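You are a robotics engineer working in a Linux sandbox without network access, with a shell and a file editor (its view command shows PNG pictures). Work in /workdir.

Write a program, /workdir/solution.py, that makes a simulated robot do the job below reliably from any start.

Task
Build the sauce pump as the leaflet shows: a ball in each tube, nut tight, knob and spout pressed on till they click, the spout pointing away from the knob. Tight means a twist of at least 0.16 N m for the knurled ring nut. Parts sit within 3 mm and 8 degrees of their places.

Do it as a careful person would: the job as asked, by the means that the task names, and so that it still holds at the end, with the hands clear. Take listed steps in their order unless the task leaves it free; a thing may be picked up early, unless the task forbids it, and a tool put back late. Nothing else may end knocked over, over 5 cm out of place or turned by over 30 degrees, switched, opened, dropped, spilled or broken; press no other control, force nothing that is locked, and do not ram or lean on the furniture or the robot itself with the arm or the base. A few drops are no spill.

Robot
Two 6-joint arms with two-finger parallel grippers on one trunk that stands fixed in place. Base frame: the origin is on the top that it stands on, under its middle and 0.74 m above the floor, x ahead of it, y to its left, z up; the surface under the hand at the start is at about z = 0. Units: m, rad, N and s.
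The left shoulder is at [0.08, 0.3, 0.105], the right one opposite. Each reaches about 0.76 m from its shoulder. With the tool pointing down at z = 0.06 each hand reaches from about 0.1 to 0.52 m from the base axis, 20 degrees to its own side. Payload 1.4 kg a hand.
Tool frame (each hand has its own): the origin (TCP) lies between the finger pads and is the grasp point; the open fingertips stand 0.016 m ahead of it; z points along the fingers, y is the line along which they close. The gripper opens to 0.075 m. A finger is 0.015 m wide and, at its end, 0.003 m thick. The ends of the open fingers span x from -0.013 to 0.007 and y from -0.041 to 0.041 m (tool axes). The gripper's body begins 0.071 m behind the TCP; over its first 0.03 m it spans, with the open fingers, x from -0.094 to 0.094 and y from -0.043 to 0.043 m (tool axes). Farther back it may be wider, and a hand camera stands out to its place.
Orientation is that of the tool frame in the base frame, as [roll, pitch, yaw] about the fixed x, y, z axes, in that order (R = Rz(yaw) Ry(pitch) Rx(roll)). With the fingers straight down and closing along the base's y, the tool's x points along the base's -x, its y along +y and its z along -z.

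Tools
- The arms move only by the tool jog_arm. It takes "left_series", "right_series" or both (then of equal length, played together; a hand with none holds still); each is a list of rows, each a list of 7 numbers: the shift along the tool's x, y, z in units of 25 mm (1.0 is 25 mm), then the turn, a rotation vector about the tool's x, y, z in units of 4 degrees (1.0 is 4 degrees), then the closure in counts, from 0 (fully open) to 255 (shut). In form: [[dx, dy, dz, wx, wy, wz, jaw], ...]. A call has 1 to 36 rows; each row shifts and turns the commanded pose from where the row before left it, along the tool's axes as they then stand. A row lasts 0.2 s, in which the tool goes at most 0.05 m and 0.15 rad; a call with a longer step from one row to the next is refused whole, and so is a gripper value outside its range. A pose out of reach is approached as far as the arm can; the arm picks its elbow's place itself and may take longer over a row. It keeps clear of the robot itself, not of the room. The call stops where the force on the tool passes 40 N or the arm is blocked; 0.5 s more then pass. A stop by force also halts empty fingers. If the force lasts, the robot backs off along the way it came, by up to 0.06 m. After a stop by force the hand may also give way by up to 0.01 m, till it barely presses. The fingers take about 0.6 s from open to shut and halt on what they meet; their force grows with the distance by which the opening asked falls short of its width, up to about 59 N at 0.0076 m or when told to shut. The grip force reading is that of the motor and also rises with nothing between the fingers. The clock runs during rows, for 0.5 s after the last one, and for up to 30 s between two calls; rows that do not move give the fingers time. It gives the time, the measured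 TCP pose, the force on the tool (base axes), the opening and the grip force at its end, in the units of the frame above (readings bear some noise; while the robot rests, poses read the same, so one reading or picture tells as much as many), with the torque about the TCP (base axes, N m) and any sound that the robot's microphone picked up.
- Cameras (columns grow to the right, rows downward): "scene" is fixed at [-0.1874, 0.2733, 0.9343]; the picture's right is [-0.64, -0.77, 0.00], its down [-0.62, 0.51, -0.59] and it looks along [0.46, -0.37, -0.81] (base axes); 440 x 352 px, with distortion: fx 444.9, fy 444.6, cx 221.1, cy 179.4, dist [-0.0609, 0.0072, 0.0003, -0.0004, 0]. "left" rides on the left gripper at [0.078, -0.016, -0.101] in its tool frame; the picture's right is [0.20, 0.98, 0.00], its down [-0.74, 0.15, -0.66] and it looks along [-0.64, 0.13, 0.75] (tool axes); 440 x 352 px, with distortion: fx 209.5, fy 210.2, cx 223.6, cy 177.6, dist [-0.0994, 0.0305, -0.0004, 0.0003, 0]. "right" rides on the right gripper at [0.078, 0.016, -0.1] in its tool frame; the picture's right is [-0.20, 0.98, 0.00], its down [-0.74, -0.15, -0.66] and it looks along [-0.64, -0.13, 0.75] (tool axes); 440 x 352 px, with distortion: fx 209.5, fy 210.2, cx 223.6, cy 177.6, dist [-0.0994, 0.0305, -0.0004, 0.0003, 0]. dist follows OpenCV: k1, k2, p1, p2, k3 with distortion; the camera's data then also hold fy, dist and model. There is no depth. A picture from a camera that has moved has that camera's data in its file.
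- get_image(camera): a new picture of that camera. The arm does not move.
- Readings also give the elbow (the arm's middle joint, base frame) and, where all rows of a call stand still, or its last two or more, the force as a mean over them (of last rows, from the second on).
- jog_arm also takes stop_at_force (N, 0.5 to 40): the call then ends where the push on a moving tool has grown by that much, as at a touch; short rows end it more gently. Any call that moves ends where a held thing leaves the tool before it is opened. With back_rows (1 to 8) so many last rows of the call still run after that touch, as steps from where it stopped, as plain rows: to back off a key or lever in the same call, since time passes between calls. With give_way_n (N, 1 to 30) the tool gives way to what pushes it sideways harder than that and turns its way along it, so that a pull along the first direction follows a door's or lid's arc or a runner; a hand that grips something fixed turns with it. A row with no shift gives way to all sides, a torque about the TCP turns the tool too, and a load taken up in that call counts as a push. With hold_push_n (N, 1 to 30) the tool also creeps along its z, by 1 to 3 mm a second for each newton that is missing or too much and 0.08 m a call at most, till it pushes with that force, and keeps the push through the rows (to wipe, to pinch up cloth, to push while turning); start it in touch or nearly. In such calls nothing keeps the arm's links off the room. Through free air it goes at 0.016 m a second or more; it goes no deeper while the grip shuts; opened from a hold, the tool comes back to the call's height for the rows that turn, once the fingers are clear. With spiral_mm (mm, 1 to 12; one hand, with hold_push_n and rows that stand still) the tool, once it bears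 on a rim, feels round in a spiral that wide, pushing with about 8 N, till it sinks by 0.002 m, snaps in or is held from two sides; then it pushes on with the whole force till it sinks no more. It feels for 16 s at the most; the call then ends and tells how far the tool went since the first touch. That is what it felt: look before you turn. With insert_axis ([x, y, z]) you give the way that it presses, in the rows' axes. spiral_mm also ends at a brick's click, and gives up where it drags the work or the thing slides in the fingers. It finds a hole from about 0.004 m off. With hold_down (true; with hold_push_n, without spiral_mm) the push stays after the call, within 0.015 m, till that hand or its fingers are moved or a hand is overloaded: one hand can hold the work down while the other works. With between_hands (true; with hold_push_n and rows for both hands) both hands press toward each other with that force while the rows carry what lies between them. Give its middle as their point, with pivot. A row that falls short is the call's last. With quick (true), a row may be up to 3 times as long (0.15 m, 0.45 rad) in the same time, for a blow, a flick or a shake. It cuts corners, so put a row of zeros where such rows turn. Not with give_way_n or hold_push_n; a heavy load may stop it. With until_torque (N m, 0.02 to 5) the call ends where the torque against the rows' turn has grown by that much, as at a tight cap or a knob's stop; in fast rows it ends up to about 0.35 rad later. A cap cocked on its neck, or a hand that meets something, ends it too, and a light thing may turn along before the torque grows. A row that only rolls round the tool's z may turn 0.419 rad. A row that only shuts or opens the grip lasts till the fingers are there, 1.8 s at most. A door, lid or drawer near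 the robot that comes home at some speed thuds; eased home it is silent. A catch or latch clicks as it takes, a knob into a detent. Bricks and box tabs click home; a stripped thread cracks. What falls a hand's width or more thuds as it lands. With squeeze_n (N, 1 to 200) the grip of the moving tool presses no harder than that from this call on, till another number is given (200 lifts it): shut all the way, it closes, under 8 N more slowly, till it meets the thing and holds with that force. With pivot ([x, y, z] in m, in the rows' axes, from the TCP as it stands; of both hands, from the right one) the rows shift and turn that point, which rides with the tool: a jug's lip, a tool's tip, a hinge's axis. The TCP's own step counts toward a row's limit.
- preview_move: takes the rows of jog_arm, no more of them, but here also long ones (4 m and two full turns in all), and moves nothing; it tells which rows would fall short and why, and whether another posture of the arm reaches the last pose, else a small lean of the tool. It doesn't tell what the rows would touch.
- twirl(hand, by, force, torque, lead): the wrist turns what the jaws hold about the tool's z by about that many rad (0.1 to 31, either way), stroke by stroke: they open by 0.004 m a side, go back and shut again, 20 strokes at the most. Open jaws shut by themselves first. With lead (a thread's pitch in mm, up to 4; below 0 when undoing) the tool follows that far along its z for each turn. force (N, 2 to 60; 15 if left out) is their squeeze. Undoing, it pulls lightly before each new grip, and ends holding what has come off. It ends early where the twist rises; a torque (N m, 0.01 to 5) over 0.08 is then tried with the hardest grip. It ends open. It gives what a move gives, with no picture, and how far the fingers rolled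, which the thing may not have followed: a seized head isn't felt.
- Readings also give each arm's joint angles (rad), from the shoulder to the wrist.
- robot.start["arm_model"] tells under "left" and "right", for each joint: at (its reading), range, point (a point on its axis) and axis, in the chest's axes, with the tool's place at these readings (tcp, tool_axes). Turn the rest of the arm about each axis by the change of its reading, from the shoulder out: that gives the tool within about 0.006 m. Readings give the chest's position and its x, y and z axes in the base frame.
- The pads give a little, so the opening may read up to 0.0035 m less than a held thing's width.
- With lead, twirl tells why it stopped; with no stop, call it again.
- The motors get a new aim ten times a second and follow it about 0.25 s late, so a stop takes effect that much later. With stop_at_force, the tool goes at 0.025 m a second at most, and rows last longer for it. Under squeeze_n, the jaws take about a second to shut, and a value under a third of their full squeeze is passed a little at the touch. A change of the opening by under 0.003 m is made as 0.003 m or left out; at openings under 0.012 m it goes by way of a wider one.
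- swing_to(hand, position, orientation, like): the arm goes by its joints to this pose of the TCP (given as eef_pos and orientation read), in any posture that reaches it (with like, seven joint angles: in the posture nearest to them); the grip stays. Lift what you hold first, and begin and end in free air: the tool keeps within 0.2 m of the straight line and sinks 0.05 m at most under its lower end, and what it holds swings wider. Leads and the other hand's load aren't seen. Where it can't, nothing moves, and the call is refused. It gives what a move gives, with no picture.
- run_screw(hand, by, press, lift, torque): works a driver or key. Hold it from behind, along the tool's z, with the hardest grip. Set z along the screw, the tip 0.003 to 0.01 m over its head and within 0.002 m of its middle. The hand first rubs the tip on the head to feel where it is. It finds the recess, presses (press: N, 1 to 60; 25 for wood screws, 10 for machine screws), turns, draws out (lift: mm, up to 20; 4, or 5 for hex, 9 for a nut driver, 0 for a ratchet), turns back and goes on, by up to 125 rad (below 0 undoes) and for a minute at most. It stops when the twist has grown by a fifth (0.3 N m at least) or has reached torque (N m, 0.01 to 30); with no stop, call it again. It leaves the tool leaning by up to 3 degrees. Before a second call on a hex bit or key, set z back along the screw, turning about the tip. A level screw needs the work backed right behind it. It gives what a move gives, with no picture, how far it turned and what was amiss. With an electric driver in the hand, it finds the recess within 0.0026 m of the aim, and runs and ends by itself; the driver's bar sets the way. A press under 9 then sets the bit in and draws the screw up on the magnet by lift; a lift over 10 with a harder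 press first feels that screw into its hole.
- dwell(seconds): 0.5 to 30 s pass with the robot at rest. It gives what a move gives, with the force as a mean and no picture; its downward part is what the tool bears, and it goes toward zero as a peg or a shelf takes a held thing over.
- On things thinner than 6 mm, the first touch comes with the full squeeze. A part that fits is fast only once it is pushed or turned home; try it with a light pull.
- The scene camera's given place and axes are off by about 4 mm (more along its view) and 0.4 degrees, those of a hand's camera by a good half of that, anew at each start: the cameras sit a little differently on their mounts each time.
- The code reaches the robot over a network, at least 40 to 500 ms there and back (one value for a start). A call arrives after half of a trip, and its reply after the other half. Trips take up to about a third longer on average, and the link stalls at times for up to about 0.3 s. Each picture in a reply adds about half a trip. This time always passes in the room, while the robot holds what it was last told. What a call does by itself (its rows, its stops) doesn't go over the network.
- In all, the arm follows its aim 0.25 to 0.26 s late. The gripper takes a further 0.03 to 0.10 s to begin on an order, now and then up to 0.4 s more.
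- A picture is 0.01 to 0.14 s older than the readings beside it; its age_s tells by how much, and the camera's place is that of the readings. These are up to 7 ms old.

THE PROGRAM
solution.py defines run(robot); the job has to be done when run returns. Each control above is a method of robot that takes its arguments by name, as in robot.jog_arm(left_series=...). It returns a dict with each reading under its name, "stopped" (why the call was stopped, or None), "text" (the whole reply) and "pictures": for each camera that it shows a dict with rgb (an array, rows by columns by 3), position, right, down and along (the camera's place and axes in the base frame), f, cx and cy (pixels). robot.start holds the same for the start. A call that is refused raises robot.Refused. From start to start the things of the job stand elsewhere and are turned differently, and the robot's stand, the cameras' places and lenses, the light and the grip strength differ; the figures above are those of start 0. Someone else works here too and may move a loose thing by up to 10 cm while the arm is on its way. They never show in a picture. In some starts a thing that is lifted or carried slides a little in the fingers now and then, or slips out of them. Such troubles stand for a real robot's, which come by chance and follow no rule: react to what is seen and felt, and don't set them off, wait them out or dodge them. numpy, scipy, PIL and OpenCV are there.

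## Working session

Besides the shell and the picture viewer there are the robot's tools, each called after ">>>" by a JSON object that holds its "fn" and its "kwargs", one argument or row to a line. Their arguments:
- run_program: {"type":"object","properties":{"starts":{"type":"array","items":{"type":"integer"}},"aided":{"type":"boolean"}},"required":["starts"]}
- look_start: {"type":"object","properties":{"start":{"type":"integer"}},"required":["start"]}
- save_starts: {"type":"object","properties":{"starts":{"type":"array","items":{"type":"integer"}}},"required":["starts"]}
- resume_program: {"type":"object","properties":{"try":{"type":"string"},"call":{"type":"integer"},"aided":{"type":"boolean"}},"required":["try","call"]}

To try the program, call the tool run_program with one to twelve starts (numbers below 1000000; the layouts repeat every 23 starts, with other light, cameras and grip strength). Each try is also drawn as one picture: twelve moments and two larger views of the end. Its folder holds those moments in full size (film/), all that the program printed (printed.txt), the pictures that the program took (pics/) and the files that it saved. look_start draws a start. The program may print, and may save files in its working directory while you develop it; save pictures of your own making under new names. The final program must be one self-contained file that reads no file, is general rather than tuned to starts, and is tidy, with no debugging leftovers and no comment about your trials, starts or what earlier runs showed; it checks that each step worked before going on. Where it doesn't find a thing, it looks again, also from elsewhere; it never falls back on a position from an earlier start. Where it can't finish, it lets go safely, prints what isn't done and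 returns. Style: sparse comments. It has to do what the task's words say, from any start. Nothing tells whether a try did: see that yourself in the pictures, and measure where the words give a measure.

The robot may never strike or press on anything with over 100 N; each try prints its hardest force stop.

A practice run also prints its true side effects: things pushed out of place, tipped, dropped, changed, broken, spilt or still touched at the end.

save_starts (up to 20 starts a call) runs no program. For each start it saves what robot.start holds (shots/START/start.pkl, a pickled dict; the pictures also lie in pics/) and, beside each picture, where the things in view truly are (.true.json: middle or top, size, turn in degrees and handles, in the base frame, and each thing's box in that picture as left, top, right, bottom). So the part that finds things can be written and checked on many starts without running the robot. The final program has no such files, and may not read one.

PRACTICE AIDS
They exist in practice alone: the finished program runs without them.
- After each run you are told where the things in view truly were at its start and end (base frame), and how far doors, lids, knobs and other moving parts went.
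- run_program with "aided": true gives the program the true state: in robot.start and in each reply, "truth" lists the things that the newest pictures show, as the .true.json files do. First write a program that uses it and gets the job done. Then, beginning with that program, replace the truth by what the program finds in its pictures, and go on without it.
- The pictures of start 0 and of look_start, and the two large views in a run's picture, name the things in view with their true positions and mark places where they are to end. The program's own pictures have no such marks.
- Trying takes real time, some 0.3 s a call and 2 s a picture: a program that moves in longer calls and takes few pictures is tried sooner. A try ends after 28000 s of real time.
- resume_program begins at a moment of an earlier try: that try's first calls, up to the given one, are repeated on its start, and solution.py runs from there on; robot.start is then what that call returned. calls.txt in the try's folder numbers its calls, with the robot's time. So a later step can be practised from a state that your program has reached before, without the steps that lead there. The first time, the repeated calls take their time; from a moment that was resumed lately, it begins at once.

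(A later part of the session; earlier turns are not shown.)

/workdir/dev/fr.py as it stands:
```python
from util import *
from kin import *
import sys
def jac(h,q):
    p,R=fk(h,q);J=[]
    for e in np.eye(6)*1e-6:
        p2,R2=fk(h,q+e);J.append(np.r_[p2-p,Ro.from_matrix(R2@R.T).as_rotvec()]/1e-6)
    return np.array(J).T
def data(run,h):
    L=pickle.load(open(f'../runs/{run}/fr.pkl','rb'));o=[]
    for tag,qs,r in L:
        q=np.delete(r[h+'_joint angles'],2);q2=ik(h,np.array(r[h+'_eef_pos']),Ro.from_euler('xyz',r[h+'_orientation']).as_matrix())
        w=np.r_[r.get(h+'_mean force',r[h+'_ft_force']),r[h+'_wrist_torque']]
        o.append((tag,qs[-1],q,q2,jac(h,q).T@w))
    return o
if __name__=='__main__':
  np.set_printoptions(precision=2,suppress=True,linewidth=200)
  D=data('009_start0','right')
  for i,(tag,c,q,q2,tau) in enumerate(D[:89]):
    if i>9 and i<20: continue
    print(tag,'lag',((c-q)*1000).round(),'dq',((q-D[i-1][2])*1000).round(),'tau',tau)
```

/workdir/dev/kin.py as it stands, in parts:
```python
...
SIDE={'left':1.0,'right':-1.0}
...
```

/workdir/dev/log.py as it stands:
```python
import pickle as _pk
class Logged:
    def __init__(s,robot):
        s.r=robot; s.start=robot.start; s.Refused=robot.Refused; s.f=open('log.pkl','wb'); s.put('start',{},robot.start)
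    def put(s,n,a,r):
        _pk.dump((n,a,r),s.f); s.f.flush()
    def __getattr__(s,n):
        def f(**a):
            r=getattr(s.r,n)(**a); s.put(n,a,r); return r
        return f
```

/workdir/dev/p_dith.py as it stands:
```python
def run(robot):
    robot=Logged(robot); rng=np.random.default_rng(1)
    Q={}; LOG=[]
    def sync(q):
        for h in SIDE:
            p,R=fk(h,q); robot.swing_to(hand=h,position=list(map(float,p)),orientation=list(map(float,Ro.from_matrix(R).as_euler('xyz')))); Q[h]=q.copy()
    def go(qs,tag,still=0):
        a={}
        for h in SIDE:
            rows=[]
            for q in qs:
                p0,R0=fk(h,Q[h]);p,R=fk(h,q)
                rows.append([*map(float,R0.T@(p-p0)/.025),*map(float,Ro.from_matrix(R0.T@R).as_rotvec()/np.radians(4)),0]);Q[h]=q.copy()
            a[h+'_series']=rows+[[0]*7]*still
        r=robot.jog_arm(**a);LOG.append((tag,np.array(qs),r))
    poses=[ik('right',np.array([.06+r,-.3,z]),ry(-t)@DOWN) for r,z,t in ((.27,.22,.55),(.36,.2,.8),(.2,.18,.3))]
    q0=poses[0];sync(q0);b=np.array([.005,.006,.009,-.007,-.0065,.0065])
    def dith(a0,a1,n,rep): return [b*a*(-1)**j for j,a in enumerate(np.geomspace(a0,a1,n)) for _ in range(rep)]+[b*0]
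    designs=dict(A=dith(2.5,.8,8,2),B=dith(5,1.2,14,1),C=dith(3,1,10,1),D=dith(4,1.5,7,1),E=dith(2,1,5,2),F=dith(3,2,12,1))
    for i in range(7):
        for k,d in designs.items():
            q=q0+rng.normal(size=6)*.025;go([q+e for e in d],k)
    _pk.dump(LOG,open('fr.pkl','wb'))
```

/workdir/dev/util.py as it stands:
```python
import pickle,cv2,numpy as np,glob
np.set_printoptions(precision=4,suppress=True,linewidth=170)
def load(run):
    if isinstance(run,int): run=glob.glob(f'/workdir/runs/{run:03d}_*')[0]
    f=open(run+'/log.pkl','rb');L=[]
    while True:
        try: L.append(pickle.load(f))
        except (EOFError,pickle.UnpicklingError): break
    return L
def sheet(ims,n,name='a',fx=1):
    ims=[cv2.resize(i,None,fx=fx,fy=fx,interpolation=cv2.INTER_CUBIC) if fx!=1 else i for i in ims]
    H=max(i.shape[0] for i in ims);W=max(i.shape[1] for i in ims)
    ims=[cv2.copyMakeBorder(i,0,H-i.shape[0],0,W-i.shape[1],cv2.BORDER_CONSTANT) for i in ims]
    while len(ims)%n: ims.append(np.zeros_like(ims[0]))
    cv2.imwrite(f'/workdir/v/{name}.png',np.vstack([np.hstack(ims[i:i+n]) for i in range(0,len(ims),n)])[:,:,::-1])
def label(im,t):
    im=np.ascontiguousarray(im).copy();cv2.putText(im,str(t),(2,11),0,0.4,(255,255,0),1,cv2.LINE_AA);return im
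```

>>> {"fn": "run_program", "kwargs": {
  "starts": [0,1,3,4,5,6,7,8,9,10,11,12]
}}

```text
start 0: the program crashed; ended at 18 s after 8 calls; force stops 0; side effects: none; picture: runs/011_start0/film.png
truly, at the start (base frame, m): sauce crock middle [0.359, -0.099, 0.055], turned -75.0 degrees; pump body middle [0.179, 0.056, 0.065], turned 158.0 degrees; valve ball middle [0.424, -0.326, 0.017], turned -98.0 degrees; valve ball middle [0.368, -0.292, 0.017], turned -168.0 degrees; pump spring middle [0.335, -0.472, 0.013], turned -74.0 degrees; plunger middle [0.364, 0.116, 0.058], turned -99.0 degrees; pump lid middle [0.408, 0.304, 0.009], turned 178.0 degrees; portion collar middle [0.225, -0.038, 0.007], turned -4.0 degrees; portion collar middle [0.24, -0.237, 0.007], turned 46.0 degrees; knurled ring nut middle [0.282, 0.207, 0.012], turned 13.0 degrees; pump knob middle [0.524, -0.23, 0.016], turned -75.0 degrees; pump spout middle [0.367, -0.384, 0.015], turned 114.0 degrees; parts board middle [0.449, -0.4, 0.014], turned -80.0 degrees; leaflet middle [0.637, -0.023, 0.133], turned -75.0 degrees
truly, at the end (base frame, m): sauce crock middle [0.359, -0.099, 0.055], turned -75.0 degrees; pump body middle [0.179, 0.056, 0.065], turned 158.0 degrees; valve ball middle [0.424, -0.326, 0.017], turned -98.0 degrees; valve ball middle [0.368, -0.292, 0.017], turned -168.0 degrees; pump spring middle [0.335, -0.472, 0.013], turned -74.0 degrees; plunger middle [0.364, 0.116, 0.058], turned -99.0 degrees; pump lid middle [0.408, 0.304, 0.009], turned 178.0 degrees; portion collar middle [0.225, -0.038, 0.007], turned -4.0 degrees; portion collar middle [0.24, -0.237, 0.007], turned 46.0 degrees; knurled ring nut middle [0.282, 0.207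, 0.012], turned 13.0 degrees; pump knob middle [0.524, -0.23, 0.016], turned -75.0 degrees; pump spout middle [0.367, -0.384, 0.015], turned 114.0 degrees; parts board middle [0.449, -0.4, 0.014], turned -80.0 degrees; leaflet middle [0.637, -0.023, 0.133], turned -75.0 degrees
Traceback (most recent call last):
  File "solution.py", line 63, in run
    q=q0+rng.normal(size=6)*.025;go([q+e for e in d],k)
                                 ~~^^^^^^^^^^^^^^^^^^^^
  File "solution.py", line 56, in go
    r=robot.jog_arm(**a);LOG.append((tag,np.array(qs),r))
  File "solution.py", line 40, in f
    r=getattr(s.r,n)(**a); s.put(n,a,r); return r
Refused: row 1 steps farther than a row can; nothing moved

start 1: the program crashed; ended at 18 s after 8 calls; force stops 0; side effects: none; picture: runs/011_start1/film.png
truly, at the start (base frame, m): sauce crock middle [0.19, -0.102, 0.055], turned 50.0 degrees; pump body middle [0.305, 0.081, 0.065], turned -131.0 degrees; valve ball middle [0.349, -0.37, 0.017], turned 20.0 degrees; pump spring middle [0.224, -0.308, 0.025], turned 148.0 degrees; plunger middle [0.311, -0.005, 0.058], turned -42.0 degrees; pump lid middle [0.276, 0.254, 0.009], turned -22.0 degrees; portion collar middle [0.557, -0.436, 0.007], turned 0.0 degrees; portion collar middle [0.478, -0.4, 0.007], turned -137.0 degrees; knurled ring nut middle [0.101, -0.012, 0.012], turned 134.0 degrees; pump knob middle [0.524, -0.301, 0.016], turned -75.0 degrees; pump spout middle [0.524, -0.566, 0.013], turned -133.0 degrees; parts board middle [0.364, -0.368, 0.014], turned -77.0 degrees
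truly, at the end (base frame, m): sauce crock middle [0.19, -0.102, 0.055], turned 50.0 degrees; pump body middle [0.305, 0.081, 0.065], turned -131.0 degrees; pump spring middle [0.224, -0.308, 0.025], turned 148.0 degrees; plunger middle [0.311, -0.005, 0.058], turned -42.0 degrees; pump lid middle [0.276, 0.254, 0.009], turned -22.0 degrees; portion collar middle [0.557, -0.436, 0.007], turned 0.0 degrees; portion collar middle [0.478, -0.4, 0.007], turned -137.0 degrees; knurled ring nut middle [0.101, -0.012, 0.012], turned 134.0 degrees; pump knob middle [0.524, -0.301, 0.016], turned -75.0 degrees; pump spout middle [0.524, -0.566, 0.013], turned -133.0 degrees; parts board middle [0.364, -0.368, 0.014], turned -77.0 degrees; leaflet middle [0.637, -0.093, 0.133], turned -75.0 degrees
Traceback (most recent call last):
  File "solution.py", line 63, in run
    q=q0+rng.normal(size=6)*.025;go([q+e for e in d],k)
                                 ~~^^^^^^^^^^^^^^^^^^^^
  File "solution.py", line 56, in go
    r=robot.jog_arm(**a);LOG.append((tag,np.array(qs),r))
  File "solution.py", line 40, in f
    r=getattr(s.r,n)(**a); s.put(n,a,r); return r
Refused: row 1 steps farther than a row can; nothing moved

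start 3: the program crashed; ended at 19 s after 8 calls; force stops 0; side effects: none; picture: runs/011_start3/film.png
truly, at the start (base frame, m): sauce crock middle [0.32, -0.086, 0.055], turned -69.0 degrees; pump body middle [0.187, 0.0, 0.065], turned -154.0 degrees; valve ball middle [0.382, -0.311, 0.017], turned -142.0 degrees; pump spring middle [0.51, -0.461, 0.025], turned -92.0 degrees; plunger middle [0.365, 0.1, 0.058], turned -94.0 degrees; pump lid middle [0.387, 0.268, 0.009], turned -149.0 degrees; portion collar middle [0.467, -0.436, 0.017], turned -119.0 degrees; portion collar middle [0.463, -0.201, 0.007], turned -155.0 degrees; knurled ring nut middle [0.238, 0.136, 0.012], turned 45.0 degrees; pump knob middle [0.527, -0.237, 0.016], turned -50.0 degrees; pump spout middle [0.296, -0.361, 0.025], turned 159.0 degrees; parts board middle [0.393, -0.361, 0.014], turned -78.0 degrees; leaflet middle [0.637, -0.023, 0.133], turned -75.0 degrees
truly, at the end (base frame, m): sauce crock middle [0.32, -0.086, 0.055], turned -69.0 degrees; pump body middle [0.187, 0.0, 0.065], turned -154.0 degrees; valve ball middle [0.382, -0.311, 0.017], turned -142.0 degrees; pump spring middle [0.51, -0.461, 0.025], turned -92.0 degrees; plunger middle [0.365, 0.1, 0.058], turned -94.0 degrees; pump lid middle [0.387, 0.268, 0.009], turned -149.0 degrees; portion collar middle [0.467, -0.436, 0.017], turned -119.0 degrees; portion collar middle [0.463, -0.201, 0.007], turned -155.0 degrees; knurled ring nut middle [0.238, 0.136, 0.012], turned 45.0 degrees; pump knob middle [0.527, -0.237, 0.016], turned -50.0 degrees; pump spout middle [0.296, -0.361, 0.025], turned 159.0 degrees; parts board middle [0.393, -0.361, 0.014], turned -78.0 degrees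; leaflet middle [0.637, -0.023, 0.133], turned -75.0 degrees
Traceback (most recent call last):
  File "solution.py", line 63, in run
    q=q0+rng.normal(size=6)*.025;go([q+e for e in d],k)
                                 ~~^^^^^^^^^^^^^^^^^^^^
  File "solution.py", line 56, in go
    r=robot.jog_arm(**a);LOG.append((tag,np.array(qs),r))
  File "solution.py", line 40, in f
    r=getattr(s.r,n)(**a); s.put(n,a,r); return r
Refused: row 1 steps farther than a row can; nothing moved

start 4: the program crashed; ended at 18 s after 8 calls; force stops 0; side effects: none; picture: runs/011_start4/film.png
truly, at the start (base frame, m): sauce crock middle [0.338, -0.092, 0.055], turned -93.0 degrees; pump body middle [0.242, 0.153, 0.065], turned 47.0 degrees; pump spring middle [0.234, -0.198, 0.025], turned 24.0 degrees; plunger middle [0.372, 0.101, 0.058], turned -39.0 degrees; pump lid middle [0.367, 0.275, 0.009], turned 66.0 degrees; portion collar middle [0.212, -0.317, 0.007], turned -89.0 degrees; portion collar middle [0.333, -0.257, 0.007], turned -65.0 degrees; knurled ring nut middle [0.285, 0.037, 0.012], turned 42.0 degrees; pump knob middle [0.494, -0.201, 0.016], turned -84.0 degrees; pump spout middle [0.486, -0.353, 0.015], turned -172.0 degrees; parts board middle [0.435, -0.395, 0.014], turned -84.0 degrees; leaflet middle [0.639, -0.025, 0.133], turned -74.0 degrees
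truly, at the end (base frame, m): sauce crock middle [0.338, -0.092, 0.055], turned -93.0 degrees; pump body middle [0.242, 0.153, 0.065], turned 47.0 degrees; valve ball middle [0.565, -0.448, 0.007], turned -65.0 degrees; pump spring middle [0.234, -0.198, 0.025], turned 24.0 degrees; plunger middle [0.372, 0.101, 0.058], turned -39.0 degrees; pump lid middle [0.367, 0.275, 0.009], turned 66.0 degrees; portion collar middle [0.212, -0.317, 0.007], turned -89.0 degrees; portion collar middle [0.333, -0.257, 0.007], turned -65.0 degrees; pump knob middle [0.494, -0.201, 0.016], turned -84.0 degrees; pump spout middle [0.486, -0.353, 0.015], turned -172.0 degrees; parts board middle [0.435, -0.395, 0.014], turned -84.0 degrees
Traceback (most recent call last):
  File "solution.py", line 63, in run
    q=q0+rng.normal(size=6)*.025;go([q+e for e in d],k)
                                 ~~^^^^^^^^^^^^^^^^^^^^
  File "solution.py", line 56, in go
    r=robot.jog_arm(**a);LOG.append((tag,np.array(qs),r))
  File "solution.py", line 40, in f
    r=getattr(s.r,n)(**a); s.put(n,a,r); return r
Refused: row 1 steps farther than a row can; nothing moved

start 5: the program crashed; ended at 21 s after 8 calls; force stops 0; side effects: none; picture: runs/011_start5/film.png
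truly, at the start (base frame, m): sauce crock middle [0.354, -0.182, 0.055], turned -60.0 degrees; pump body middle [0.248, -0.062, 0.065], turned 158.0 degrees; valve ball middle [0.591, -0.389, 0.007], turned 95.0 degrees; valve ball middle [0.325, -0.5, 0.007], turned 72.0 degrees; pump spring middle [0.187, -0.192, 0.025], turned -61.0 degrees; plunger middle [0.321, 0.018, 0.058], turned -72.0 degrees; pump lid middle [0.413, 0.22, 0.009], turned -171.0 degrees; portion collar middle [0.584, -0.51, 0.007], turned 66.0 degrees; portion collar middle [0.292, -0.325, 0.007], turned 13.0 degrees; knurled ring nut middle [0.247, 0.181, 0.012], turned -52.0 degrees; pump knob middle [0.528, -0.307, 0.016], turned -62.0 degrees; pump spout middle [0.402, -0.625, 0.013], turned -87.0 degrees; parts board middle [0.435, -0.455, 0.014], turned -85.0 degrees
truly, at the end (base frame, m): sauce crock middle [0.354, -0.182, 0.055], turned -60.0 degrees; pump body middle [0.248, -0.062, 0.065], turned 158.0 degrees; valve ball middle [0.591, -0.389, 0.007], turned 95.0 degrees; valve ball middle [0.325, -0.5, 0.007], turned 72.0 degrees; pump spring middle [0.187, -0.192, 0.025], turned -61.0 degrees; plunger middle [0.321, 0.018, 0.058], turned -72.0 degrees; pump lid middle [0.413, 0.22, 0.009], turned -171.0 degrees; portion collar middle [0.584, -0.51, 0.007], turned 66.0 degrees; portion collar middle [0.292, -0.325, 0.007], turned 13.0 degrees; knurled ring nut middle [0.247, 0.181, 0.012], turned -52.0 degrees; pump knob middle [0.528, -0.307, 0.016], turned -62.0 degrees; pump spout middle [0.402, -0.625, 0.013], turned -87.0 degrees; parts board middle [0.435, -0.455, 0.014], turned -85.0 degrees; leaflet middle [0.637, -0.093, 0.133], turned -75.0 degrees
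Traceback (most recent call last):
  File "solution.py", line 63, in run
    q=q0+rng.normal(size=6)*.025;go([q+e for e in d],k)
                                 ~~^^^^^^^^^^^^^^^^^^^^
  File "solution.py", line 56, in go
    r=robot.jog_arm(**a);LOG.append((tag,np.array(qs),r))
  File "solution.py", line 40, in f
    r=getattr(s.r,n)(**a); s.put(n,a,r); return r
Refused: row 1 steps farther than a row can; nothing moved

start 6: the program crashed; ended at 18 s after 8 calls; force stops 0; side effects: none; picture: runs/011_start6/film.png
truly, at the start (base frame, m): sauce crock middle [0.141, -0.14, 0.055], turned -28.0 degrees; pump body middle [0.213, -0.024, 0.065], turned -10.0 degrees; pump spring middle [0.537, -0.35, 0.025], turned 178.0 degrees; plunger middle [0.337, 0.028, 0.058], turned -61.0 degrees; pump lid middle [0.405, 0.231, 0.009], turned -61.0 degrees; portion collar middle [0.214, -0.526, 0.007], turned -28.0 degrees; portion collar middle [0.373, -0.289, 0.007], turned -7.0 degrees; knurled ring nut middle [0.142, 0.075, 0.012], turned -138.0 degrees; pump knob middle [0.334, -0.183, 0.016], turned 39.0 degrees; pump spout middle [0.353, -0.448, 0.016], turned -64.0 degrees; parts board middle [0.458, -0.448, 0.014], turned -67.0 degrees; leaflet middle [0.627, -0.126, 0.133], turned -74.0 degrees
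truly, at the end (base frame, m): sauce crock middle [0.141, -0.14, 0.055], turned -28.0 degrees; pump body middle [0.213, -0.024, 0.065], turned -10.0 degrees; pump spring middle [0.537, -0.35, 0.025], turned 178.0 degrees; plunger middle [0.337, 0.028, 0.058], turned -61.0 degrees; pump lid middle [0.405, 0.231, 0.009], turned -61.0 degrees; portion collar middle [0.214, -0.526, 0.007], turned -28.0 degrees; portion collar middle [0.373, -0.289, 0.007], turned -7.0 degrees; knurled ring nut middle [0.142, 0.075, 0.012], turned -138.0 degrees; pump knob middle [0.334, -0.183, 0.016], turned 39.0 degrees; pump spout middle [0.353, -0.448, 0.016], turned -64.0 degrees; parts board middle [0.458, -0.448, 0.014], turned -67.0 degrees; leaflet middle [0.627, -0.126, 0.133], turned -74.0 degrees
Traceback (most recent call last):
  File "solution.py", line 63, in run
    q=q0+rng.normal(size=6)*.025;go([q+e for e in d],k)
                                 ~~^^^^^^^^^^^^^^^^^^^^
  File "solution.py", line 56, in go
    r=robot.jog_arm(**a);LOG.append((tag,np.array(qs),r))
  File "solution.py", line 40, in f
    r=getattr(s.r,n)(**a); s.put(n,a,r); return r
Refused: row 1 steps farther than a row can; nothing moved

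start 7: the program crashed; ended at 18 s after 8 calls; force stops 0; side effects: none; picture: runs/011_start7/film.png
truly, at the start (base frame, m): sauce crock middle [0.305, -0.122, 0.055], turned -137.0 degrees; pump body middle [0.187, 0.049, 0.065], turned -167.0 degrees; valve ball middle [0.418, -0.252, 0.007], turned -105.0 degrees; pump spring middle [0.357, -0.5, 0.035], turned 177.0 degrees; plunger middle [0.276, 0.119, 0.058], turned -106.0 degrees; pump lid middle [0.405, 0.232, 0.009], turned -70.0 degrees; portion collar middle [0.168, -0.147, 0.007], turned -99.0 degrees; portion collar middle [0.406, -0.475, 0.012], turned 43.0 degrees; knurled ring nut middle [0.135, 0.129, 0.012], turned 134.0 degrees; pump knob middle [0.46, -0.177, 0.016], turned -92.0 degrees; pump spout middle [0.231, -0.324, 0.013], turned -16.0 degrees; parts board middle [0.342, -0.378, 0.014], turned -98.0 degrees; leaflet middle [0.637, -0.023, 0.133], turned -75.0 degrees
truly, at the end (base frame, m): sauce crock middle [0.305, -0.122, 0.055], turned -137.0 degrees; pump body middle [0.187, 0.049, 0.065], turned -167.0 degrees; pump spring middle [0.357, -0.5, 0.035], turned 177.0 degrees; plunger middle [0.276, 0.119, 0.058], turned -106.0 degrees; pump lid middle [0.405, 0.232, 0.009], turned -70.0 degrees; portion collar middle [0.168, -0.147, 0.007], turned -99.0 degrees; portion collar middle [0.406, -0.475, 0.012], turned 43.0 degrees; knurled ring nut middle [0.135, 0.129, 0.012], turned 134.0 degrees; pump knob middle [0.46, -0.177, 0.016], turned -92.0 degrees; pump spout middle [0.231, -0.324, 0.013], turned -16.0 degrees; parts board middle [0.342, -0.378, 0.014], turned -98.0 degrees
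Traceback (most recent call last):
  File "solution.py", line 63, in run
    q=q0+rng.normal(size=6)*.025;go([q+e for e in d],k)
                                 ~~^^^^^^^^^^^^^^^^^^^^
  File "solution.py", line 56, in go
    r=robot.jog_arm(**a);LOG.append((tag,np.array(qs),r))
  File "solution.py", line 40, in f
    r=getattr(s.r,n)(**a); s.put(n,a,r); return r
Refused: row 1 steps farther than a row can; nothing moved

start 8: the program crashed; ended at 18 s after 8 calls; force stops 0; side effects: none; picture: runs/011_start8/film.png
truly, at the start (base frame, m): sauce crock middle [0.359, -0.099, 0.055], turned -75.0 degrees; pump body middle [0.098, 0.045, 0.065], turned 148.0 degrees; valve ball middle [0.37, -0.479, 0.007], turned 117.0 degrees; pump spring middle [0.31, -0.323, 0.035], turned -93.0 degrees; plunger middle [0.323, 0.118, 0.058], turned -52.0 degrees; pump lid middle [0.354, 0.324, 0.009], turned 27.0 degrees; portion collar middle [0.349, -0.393, 0.017], turned -78.0 degrees; portion collar middle [0.524, -0.355, 0.007], turned 9.0 degrees; knurled ring nut middle [0.298, 0.04, 0.012], turned -151.0 degrees; pump knob middle [0.481, -0.192, 0.016], turned -50.0 degrees; pump spout middle [0.249, -0.309, 0.018], turned -120.0 degrees; parts board middle [0.322, -0.319, 0.014], turned -53.0 degrees; leaflet middle [0.637, -0.023, 0.133], turned -75.0 degrees
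truly, at the end (base frame, m): sauce crock middle [0.359, -0.099, 0.055], turned -75.0 degrees; pump body middle [0.098, 0.045, 0.065], turned 148.0 degrees; valve ball middle [0.37, -0.479, 0.007], turned 117.0 degrees; pump spring middle [0.31, -0.323, 0.035], turned -93.0 degrees; plunger middle [0.323, 0.118, 0.058], turned -52.0 degrees; pump lid middle [0.354, 0.324, 0.009], turned 27.0 degrees; portion collar middle [0.349, -0.393, 0.017], turned -78.0 degrees; portion collar middle [0.524, -0.355, 0.007], turned 9.0 degrees; knurled ring nut middle [0.298, 0.04, 0.012], turned -151.0 degrees; pump knob middle [0.481, -0.192, 0.016], turned -50.0 degrees; pump spout middle [0.249, -0.309, 0.018], turned -120.0 degrees; parts board middle [0.322, -0.319, 0.014], turned -53.0 degrees; leaflet middle [0.637, -0.023, 0.133], turned -75.0 degrees
Traceback (most recent call last):
  File "solution.py", line 63, in run
    q=q0+rng.normal(size=6)*.025;go([q+e for e in d],k)
                                 ~~^^^^^^^^^^^^^^^^^^^^
  File "solution.py", line 56, in go
    r=robot.jog_arm(**a);LOG.append((tag,np.array(qs),r))
  File "solution.py", line 40, in f
    r=getattr(s.r,n)(**a); s.put(n,a,r); return r
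Refused: row 1 steps farther than a row can; nothing moved

start 9: the program crashed; ended at 22 s after 8 calls; force stops 0; side effects: none; picture: runs/011_start9/film.png
truly, at the start (base frame, m): sauce crock middle [0.23, -0.119, 0.055], turned 179.0 degrees; pump body middle [0.212, 0.102, 0.065], turned -42.0 degrees; valve ball middle [0.331, -0.209, 0.007], turned 50.0 degrees; valve ball middle [0.401, -0.096, 0.007], turned -127.0 degrees; pump spring middle [0.528, -0.407, 0.035], turned 147.0 degrees; plunger middle [0.324, 0.109, 0.058], turned -70.0 degrees; pump lid middle [0.357, 0.253, 0.009], turned -158.0 degrees; portion collar middle [0.382, -0.165, 0.007], turned 112.0 degrees; portion collar middle [0.289, -0.476, 0.007], turned 70.0 degrees; knurled ring nut middle [0.149, 0.007, 0.012], turned -75.0 degrees; pump knob middle [0.498, -0.201, 0.016], turned -57.0 degrees; pump spout middle [0.454, -0.305, 0.03], turned -15.0 degrees; parts board middle [0.437, -0.359, 0.014], turned -68.0 degrees; leaflet middle [0.637, -0.023, 0.133], turned -75.0 degrees
truly, at the end (base frame, m): sauce crock middle [0.23, -0.119, 0.055], turned 179.0 degrees; pump body middle [0.212, 0.102, 0.065], turned -42.0 degrees; pump spring middle [0.528, -0.407, 0.035], turned 147.0 degrees; plunger middle [0.324, 0.109, 0.058], turned -70.0 degrees; pump lid middle [0.357, 0.253, 0.009], turned -158.0 degrees; portion collar middle [0.382, -0.165, 0.007], turned 112.0 degrees; portion collar middle [0.289, -0.476, 0.007], turned 70.0 degrees; knurled ring nut middle [0.149, 0.007, 0.012], turned -75.0 degrees; pump knob middle [0.498, -0.201, 0.016], turned -57.0 degrees; pump spout middle [0.454, -0.305, 0.03], turned -15.0 degrees; parts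 board middle [0.437, -0.359, 0.014], turned -68.0 degrees
Traceback (most recent call last):
  File "solution.py", line 63, in run
    q=q0+rng.normal(size=6)*.025;go([q+e for e in d],k)
                                 ~~^^^^^^^^^^^^^^^^^^^^
  File "solution.py", line 56, in go
    r=robot.jog_arm(**a);LOG.append((tag,np.array(qs),r))
  File "solution.py", line 40, in f
    r=getattr(s.r,n)(**a); s.put(n,a,r); return r
Refused: row 1 steps farther than a row can; nothing moved

start 10: the program crashed; ended at 19 s after 8 calls; force stops 0; side effects: none; picture: runs/011_start10/film.png
truly, at the start (base frame, m): sauce crock middle [0.358, -0.096, 0.055], turned -60.0 degrees; pump body middle [0.175, 0.101, 0.065], turned -126.0 degrees; valve ball middle [0.369, -0.492, 0.007], turned 60.0 degrees; pump spring middle [0.179, -0.043, 0.025], turned 122.0 degrees; plunger middle [0.366, 0.131, 0.058], turned -51.0 degrees; pump lid middle [0.305, 0.263, 0.009], turned -139.0 degrees; portion collar middle [0.352, -0.366, 0.013], turned -157.0 degrees; portion collar middle [0.222, -0.254, 0.007], turned 101.0 degrees; knurled ring nut middle [0.184, -0.143, 0.012], turned 126.0 degrees; pump knob middle [0.484, -0.195, 0.016], turned -49.0 degrees; pump spout middle [0.385, -0.404, 0.025], turned -166.0 degrees; parts board middle [0.429, -0.355, 0.014], turned -75.0 degrees; leaflet middle [0.637, -0.023, 0.133], turned -75.0 degrees
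truly, at the end (base frame, m): sauce crock middle [0.358, -0.096, 0.055], turned -60.0 degrees; pump body middle [0.175, 0.101, 0.065], turned -126.0 degrees; valve ball middle [0.369, -0.492, 0.007], turned 60.0 degrees; pump spring middle [0.179, -0.043, 0.025], turned 122.0 degrees; plunger middle [0.366, 0.131, 0.058], turned -51.0 degrees; pump lid middle [0.305, 0.263, 0.009], turned -139.0 degrees; portion collar middle [0.352, -0.366, 0.013], turned -157.0 degrees; portion collar middle [0.222, -0.254, 0.007], turned 101.0 degrees; knurled ring nut middle [0.184, -0.143, 0.012], turned 126.0 degrees; pump knob middle [0.484, -0.195, 0.016], turned -49.0 degrees; pump spout middle [0.385, -0.404, 0.025], turned -166.0 degrees; parts board middle [0.429, -0.355, 0.014], turned -75.0 degrees; leaflet middle [0.637, -0.023, 0.133], turned -75.0 degrees
Traceback (most recent call last):
  File "solution.py", line 63, in run
    q=q0+rng.normal(size=6)*.025;go([q+e for e in d],k)
                                 ~~^^^^^^^^^^^^^^^^^^^^
  File "solution.py", line 56, in go
    r=robot.jog_arm(**a);LOG.append((tag,np.array(qs),r))
  File "solution.py", line 40, in f
    r=getattr(s.r,n)(**a); s.put(n,a,r); return r
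Refused: row 1 steps farther than a row can; nothing moved

start 11: the program crashed; ended at 21 s after 8 calls; force stops 0; side effects: none; picture: runs/011_start11/film.png
truly, at the start (base frame, m): sauce crock middle [0.306, -0.118, 0.055], turned 134.0 degrees; pump body middle [0.135, -0.007, 0.065], turned -31.0 degrees; valve ball middle [0.454, -0.286, 0.017], turned -130.0 degrees; pump spring middle [0.372, -0.503, 0.025], turned -125.0 degrees; plunger middle [0.295, 0.098, 0.058], turned -52.0 degrees; pump lid middle [0.297, 0.295, 0.009], turned -152.0 degrees; portion collar middle [0.595, -0.306, 0.007], turned 127.0 degrees; portion collar middle [0.568, -0.455, 0.017], turned -85.0 degrees; knurled ring nut middle [0.204, 0.098, 0.012], turned 25.0 degrees; pump knob middle [0.294, -0.281, 0.016], turned 62.0 degrees; pump spout middle [0.213, -0.366, 0.013], turned -177.0 degrees; parts board middle [0.492, -0.383, 0.014], turned -57.0 degrees; leaflet middle [0.637, -0.03, 0.133], turned -73.0 degrees
truly, at the end (base frame, m): sauce crock middle [0.306, -0.118, 0.055], turned 134.0 degrees; pump body middle [0.135, -0.007, 0.065], turned -31.0 degrees; valve ball middle [0.454, -0.286, 0.017], turned -130.0 degrees; pump spring middle [0.372, -0.503, 0.025], turned -125.0 degrees; plunger middle [0.295, 0.098, 0.058], turned -52.0 degrees; pump lid middle [0.297, 0.295, 0.009], turned -152.0 degrees; portion collar middle [0.595, -0.306, 0.007], turned 127.0 degrees; portion collar middle [0.568, -0.455, 0.017], turned -85.0 degrees; pump knob middle [0.294, -0.281, 0.016], turned 62.0 degrees; pump spout middle [0.213, -0.366, 0.013], turned -177.0 degrees; parts board middle [0.492, -0.383, 0.014], turned -57.0 degrees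; leaflet middle [0.637, -0.03, 0.133], turned -73.0 degrees
Traceback (most recent call last):
  File "solution.py", line 63, in run
    q=q0+rng.normal(size=6)*.025;go([q+e for e in d],k)
                                 ~~^^^^^^^^^^^^^^^^^^^^
  File "solution.py", line 56, in go
    r=robot.jog_arm(**a);LOG.append((tag,np.array(qs),r))
  File "solution.py", line 40, in f
    r=getattr(s.r,n)(**a); s.put(n,a,r); return r
Refused: row 1 steps farther than a row can; nothing moved

start 12: the program crashed; ended at 18 s after 8 calls; force stops 0; side effects: none; picture: runs/011_start12/film.png
truly, at the start (base frame, m): sauce crock middle [0.359, -0.17, 0.055], turned -75.0 degrees; pump body middle [0.29, -0.027, 0.065], turned 29.0 degrees; valve ball middle [0.467, -0.26, 0.007], turned 58.0 degrees; pump spring middle [0.189, -0.147, 0.025], turned -80.0 degrees; plunger middle [0.409, 0.046, 0.058], turned -53.0 degrees; pump lid middle [0.372, 0.235, 0.009], turned -3.0 degrees; portion collar middle [0.234, -0.222, 0.007], turned 6.0 degrees; portion collar middle [0.239, -0.292, 0.007], turned 153.0 degrees; knurled ring nut middle [0.221, 0.044, 0.012], turned -32.0 degrees; pump knob middle [0.524, -0.301, 0.016], turned -75.0 degrees; pump spout middle [0.559, -0.45, 0.013], turned -64.0 degrees; parts board middle [0.429, -0.425, 0.014], turned -75.0 degrees; leaflet middle [0.637, -0.093, 0.133], turned -75.0 degrees
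truly, at the end (base frame, m): sauce crock middle [0.359, -0.17, 0.055], turned -75.0 degrees; pump body middle [0.29, -0.027, 0.065], turned 29.0 degrees; valve ball middle [0.467, -0.26, 0.007], turned 58.0 degrees; pump spring middle [0.189, -0.147, 0.025], turned -80.0 degrees; plunger middle [0.409, 0.046, 0.058], turned -53.0 degrees; pump lid middle [0.372, 0.235, 0.009], turned -3.0 degrees; portion collar middle [0.234, -0.222, 0.007], turned 6.0 degrees; portion collar middle [0.239, -0.292, 0.007], turned 153.0 degrees; knurled ring nut middle [0.221, 0.044, 0.012], turned -32.0 degrees; pump knob middle [0.524, -0.301, 0.016], turned -75.0 degrees; pump spout middle [0.559, -0.45, 0.013], turned -64.0 degrees; parts board middle [0.429, -0.425, 0.014], turned -75.0 degrees; leaflet middle [0.637, -0.093, 0.133], turned -75.0 degrees
Traceback (most recent call last):
  File "solution.py", line 63, in run
    q=q0+rng.normal(size=6)*.025;go([q+e for e in d],k)
                                 ~~^^^^^^^^^^^^^^^^^^^^
  File "solution.py", line 56, in go
    r=robot.jog_arm(**a);LOG.append((tag,np.array(qs),r))
  File "solution.py", line 40, in f
    r=getattr(s.r,n)(**a); s.put(n,a,r); return r
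Refused: row 1 steps farther than a row can; nothing moved
```

```bash
cat /tmp/ps.txt; cd /workdir/dev; python -c "
from fr import *
np.set_printoptions(precision=1,suppress=True,linewidth=200)
R={}
for run in sorted(glob.glob('../runs/011_*')):
  row=[]
  for k in 'ABCDEF':
    e=[];l=[]
    for h in SIDE:
      D=[d for d in data(run[8:],h) if d[0]==k];lag=np.array([d[1]-d[3] for d in D]);l+=list(lag);lag-=lag.mean(0);e+=list(lag@jac(h,D[0][1])[:3].T)
    row.append(np.sqrt((np.array(e)**2).sum(1).mean()*7/6)*1000);R.setdefault(k,[]).extend(l)
  print(run[8:],np.array(row))
for k in R: print(k,np.mean(R[k],0)*1000,np.std(R[k],0)*1000)
"
```

```text
Traceback (most recent call last):
  File "<string>", line 10, in <module>
    D=[d for d in data(run[8:],h) if d[0]==k];lag=np.array([d[1]-d[3] for d in D]);l+=list(lag);lag-=lag.mean(0);e+=list(lag@jac(h,D[0][1])[:3].T)
                  ~~~~^^^^^^^^^^^
  File "/workdir/dev/fr.py", line 10, in data
    L=pickle.load(open(f'../runs/{run}/fr.pkl','rb'));o=[]
                  ~~~~^^^^^^^^^^^^^^^^^^^^^^^^^^^^^^
FileNotFoundError: [Errno 2] No such file or directory: '../runs/011_start0/fr.pkl'
```

```bash
cd /workdir; cat /tmp/ps.txt | cut -c1-150; sed -i 's/B=dith(5,1.2,14,1)/B=dith(3.5,1.2,14,1)/; s/D=dith(4,1.5,7,1)/D=dith(3.5,1.5,7,1)/; s/go(\[q+e for e in d\],k)/go([(q+Q["left"])\/2,q]+[q+e for e in d],k)/' dev/p_dith.py; cat dev/kin.py dev/log.py dev/p_dith.py > solution.py; rm -rf runs/011_*; (sleep 40; ps aux --sort=-rss | head -8 | cut -c1-150; free -m) > /tmp/ps.txt 2>&1 &
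```

```text
USER       PID %CPU %MEM    VSZ   RSS TTY      STAT START   TIME COMMAND
root         1  0.2  0.3  65984 13684 ?        S<Ll 19:47   0:07 /process_api --firecracker-init --addr 0.0.0.0:2024 --max-ws-buffer-size 32768 --bloc
agent      450  0.0  0.1   5880  4904 ?        Ss   19:47   0:00 bash /dev/fd/3
agent     2646  0.0  0.1   7112  4168 ?        R    20:49   0:00 ps aux --sort=-rss
agent     2648  0.0  0.0   7696  3300 ?        S    20:49   0:00 cut -c1-180
agent     2647  0.0  0.0   7696  3104 ?        S    20:49   0:00 head -20
agent     2366  0.0  0.0   5620  2372 ?        S    20:48   0:00 bash /dev/fd/3
643        448  0.0  0.0   3512  1120 ?        Sl   19:47   0:00 line_io_tools/binary_backend --uid 1000 --gid 1000 --startup-timeout 60 --env {"AWS_C
root         2  0.0  0.0      0     0 ?        S    19:47   0:00 [kthreadd]
root         3  0.0  0.0      0     0 ?        S    19:47   0:00 [pool_workqueue_release]
root         4  0.0  0.0      0     0 ?        I<   19:47   0:00 [kworker/R-rcu_gp]
root         5  0.0  0.0      0     0 ?        I<   19:47   0:00 [kworker/R-sync_wq]
root         6  0.0  0.0      0     0 ?        I<   19:47   0:00 [kworker/R-kvfree_rcu_reclaim]
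root         7  0.0  0.0      0     0 ?        I<   19:47   0:00 [kworker/R-slub_flushwq]
root         8  0.0  0.0      0     0 ?        I<   19:47   0:00 [kworker/R-netns]
root        10  0.0  0.0      0     0 ?        I<   19:47   0:00 [kworker/0:0H-kblockd]
root        12  0.0  0.0      0     0 ?        I    19:47   0:00 [kworker/u8:0-events_unbound]
root        13  0.0  0.0      0     0 ?        I<   19:47   0:00 [kworker/R-mm_percpu_wq]
root        14  0.0  0.0      0     0 ?        S    19:47   0:00 [ksoftirqd/0]
               total        used        free      shared  buff/cache   available
Mem:            3984         391        3474          13         338        3593
Swap:              0           0           0
```

>>> {"fn": "run_program", "kwargs": {
  "starts": [0,3,5]
}}

```text
start 0: the program ran to its end; ended at 151 s after 44 calls; force stops 0; side effects: none; picture: runs/012_start0/film.png
truly, at the start (base frame, m): sauce crock middle [0.359, -0.099, 0.055], turned -75.0 degrees; pump body middle [0.179, 0.056, 0.065], turned 158.0 degrees; valve ball middle [0.424, -0.326, 0.017], turned -98.0 degrees; valve ball middle [0.368, -0.292, 0.017], turned -168.0 degrees; pump spring middle [0.335, -0.472, 0.013], turned -74.0 degrees; plunger middle [0.364, 0.116, 0.058], turned -99.0 degrees; pump lid middle [0.408, 0.304, 0.009], turned 178.0 degrees; portion collar middle [0.225, -0.038, 0.007], turned -4.0 degrees; portion collar middle [0.24, -0.237, 0.007], turned 46.0 degrees; knurled ring nut middle [0.282, 0.207, 0.012], turned 13.0 degrees; pump knob middle [0.524, -0.23, 0.016], turned -75.0 degrees; pump spout middle [0.367, -0.384, 0.015], turned 114.0 degrees; parts board middle [0.449, -0.4, 0.014], turned -80.0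 degrees; leaflet middle [0.637, -0.023, 0.133], turned -75.0 degrees
truly, at the end (base frame, m): sauce crock middle [0.359, -0.099, 0.055], turned -75.0 degrees; pump body middle [0.179, 0.056, 0.065], turned 158.0 degrees; valve ball middle [0.424, -0.326, 0.017], turned -98.0 degrees; valve ball middle [0.368, -0.292, 0.017], turned -168.0 degrees; pump spring middle [0.335, -0.472, 0.013], turned -74.0 degrees; plunger middle [0.364, 0.116, 0.058], turned -99.0 degrees; pump lid middle [0.408, 0.304, 0.009], turned 178.0 degrees; portion collar middle [0.225, -0.038, 0.007], turned -4.0 degrees; portion collar middle [0.24, -0.237, 0.007], turned 46.0 degrees; knurled ring nut middle [0.282, 0.207, 0.012], turned 13.0 degrees; pump knob middle [0.524, -0.23, 0.016], turned -75.0 degrees; pump spout middle [0.367, -0.384, 0.015], turned 114.0 degrees; parts board middle [0.449, -0.4, 0.014], turned -80.0 degrees; leaflet middle [0.637, -0.023, 0.133], turned -75.0 degrees

start 3: the program ran to its end; ended at 154 s after 44 calls; force stops 0; side effects: none; picture: runs/012_start3/film.png
truly, at the start (base frame, m): sauce crock middle [0.32, -0.086, 0.055], turned -69.0 degrees; pump body middle [0.187, 0.0, 0.065], turned -154.0 degrees; valve ball middle [0.382, -0.311, 0.017], turned -142.0 degrees; pump spring middle [0.51, -0.461, 0.025], turned -92.0 degrees; plunger middle [0.365, 0.1, 0.058], turned -94.0 degrees; pump lid middle [0.387, 0.268, 0.009], turned -149.0 degrees; portion collar middle [0.467, -0.436, 0.017], turned -119.0 degrees; portion collar middle [0.463, -0.201, 0.007], turned -155.0 degrees; knurled ring nut middle [0.238, 0.136, 0.012], turned 45.0 degrees; pump knob middle [0.527, -0.237, 0.016], turned -50.0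 degrees; pump spout middle [0.296, -0.361, 0.025], turned 159.0 degrees; parts board middle [0.393, -0.361, 0.014], turned -78.0 degrees; leaflet middle [0.637, -0.023, 0.133], turned -75.0 degrees
truly, at the end (base frame, m): sauce crock middle [0.32, -0.086, 0.055], turned -69.0 degrees; pump body middle [0.187, 0.0, 0.065], turned -154.0 degrees; valve ball middle [0.382, -0.311, 0.017], turned -142.0 degrees; pump spring middle [0.51, -0.461, 0.025], turned -92.0 degrees; plunger middle [0.365, 0.1, 0.058], turned -94.0 degrees; pump lid middle [0.387, 0.268, 0.009], turned -149.0 degrees; portion collar middle [0.467, -0.436, 0.017], turned -119.0 degrees; portion collar middle [0.463, -0.201, 0.007], turned -155.0 degrees; knurled ring nut middle [0.238, 0.136, 0.012], turned 45.0 degrees; pump knob middle [0.527, -0.237, 0.016], turned -50.0 degrees; pump spout middle [0.296, -0.361, 0.025], turned 159.0 degrees; parts board middle [0.393, -0.361, 0.014], turned -78.0 degrees; leaflet middle [0.637, -0.023, 0.133], turned -75.0 degrees

start 5: the program ran to its end; ended at 165 s after 44 calls; force stops 0; side effects: none; picture: runs/012_start5/film.png
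truly, at the start (base frame, m): sauce crock middle [0.354, -0.182, 0.055], turned -60.0 degrees; pump body middle [0.248, -0.062, 0.065], turned 158.0 degrees; valve ball middle [0.591, -0.389, 0.007], turned 95.0 degrees; valve ball middle [0.325, -0.5, 0.007], turned 72.0 degrees; pump spring middle [0.187, -0.192, 0.025], turned -61.0 degrees; plunger middle [0.321, 0.018, 0.058], turned -72.0 degrees; pump lid middle [0.413, 0.22, 0.009], turned -171.0 degrees; portion collar middle [0.584, -0.51, 0.007], turned 66.0 degrees; portion collar middle [0.292, -0.325, 0.007], turned 13.0 degrees; knurled ring nut middle [0.247, 0.181, 0.012], turned -52.0 degrees; pump knob middle [0.528, -0.307, 0.016], turned -62.0 degrees; pump spout middle [0.402, -0.625, 0.013], turned -87.0 degrees; parts board middle [0.435, -0.455, 0.014], turned -85.0 degrees
truly, at the end (base frame, m): sauce crock middle [0.354, -0.182, 0.055], turned -60.0 degrees; pump body middle [0.248, -0.062, 0.065], turned 158.0 degrees; valve ball middle [0.591, -0.389, 0.007], turned 95.0 degrees; valve ball middle [0.325, -0.5, 0.007], turned 72.0 degrees; pump spring middle [0.187, -0.192, 0.025], turned -61.0 degrees; pump lid middle [0.413, 0.22, 0.009], turned -171.0 degrees; portion collar middle [0.584, -0.51, 0.007], turned 66.0 degrees; portion collar middle [0.292, -0.325, 0.007], turned 13.0 degrees; knurled ring nut middle [0.247, 0.181, 0.012], turned -52.0 degrees; pump knob middle [0.528, -0.307, 0.016], turned -62.0 degrees; pump spout middle [0.402, -0.625, 0.013], turned -87.0 degrees; parts board middle [0.435, -0.455, 0.014], turned -85.0 degrees; leaflet middle [0.637, -0.093, 0.133], turned -75.0 degrees
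```

```bash
cat /tmp/ps.txt; cd /workdir/dev; python -c "
from fr import *
np.set_printoptions(precision=1,suppress=True,linewidth=200)
R={}
for run in sorted(glob.glob('../runs/012_*')):
  row=[]
  for k in 'ABCDEF':
    e=[];l=[]
    for h in SIDE:
      D=[d for d in data(run[8:],h) if d[0]==k];lag=np.array([d[1]-d[3] for d in D]);l+=list(lag);lag-=lag.mean(0);e+=list(lag@jac(h,D[0][1])[:3].T)
    row.append(np.sqrt((np.array(e)**2).sum(1).mean()*7/6)*1000);R.setdefault(k,[]).extend(l)
  print(run[8:],np.array(row))
for k in R: print(k,np.mean(R[k],0)*1000,np.std(R[k],0)*1000)
"
```

```text
USER       PID %CPU %MEM    VSZ   RSS TTY      STAT START   TIME COMMAND
root         1  0.2  0.3  68608 15608 ?        S<Ll 19:47   0:08 /process_api --firecracker-init --addr 0.0.0.0:2024 --max-ws-buffer-size 32768 --bloc
               total        used        free      shared  buff/cache   available
Mem:            3984         479        3385          13         338        3505
Swap:              0           0           0
012_start0 [1.1 1.  0.9 1.  0.8 0.8]
012_start3 [1.5 1.7 2.  1.3 1.7 1.6]
012_start5 [1.7 1.7 1.6 1.8 1.8 1.8]
A [ 0.  0.  0. -0.  0.  0.] [3.1 2.5 4.  3.1 2.7 3. ]
B [ 0.  0. -0. -0. -0.  0.] [3.2 2.5 4.3 3.  2.2 2.9]
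C [-0.  0.  0.  0.  0.  0.] [3.6 3.6 4.7 3.1 2.5 3.2]
D [-0. -0.  0.  0.  0. -0.] [2.9 3.7 3.9 1.9 2.5 2.6]
E [-0. -0.  0.  0.  0.  0.] [3.4 3.  3.9 3.1 2.4 3.4]
F [-0.  0. -0. -0. -0. -0.] [3.2 2.8 4.4 3.2 2.3 3.3]
```

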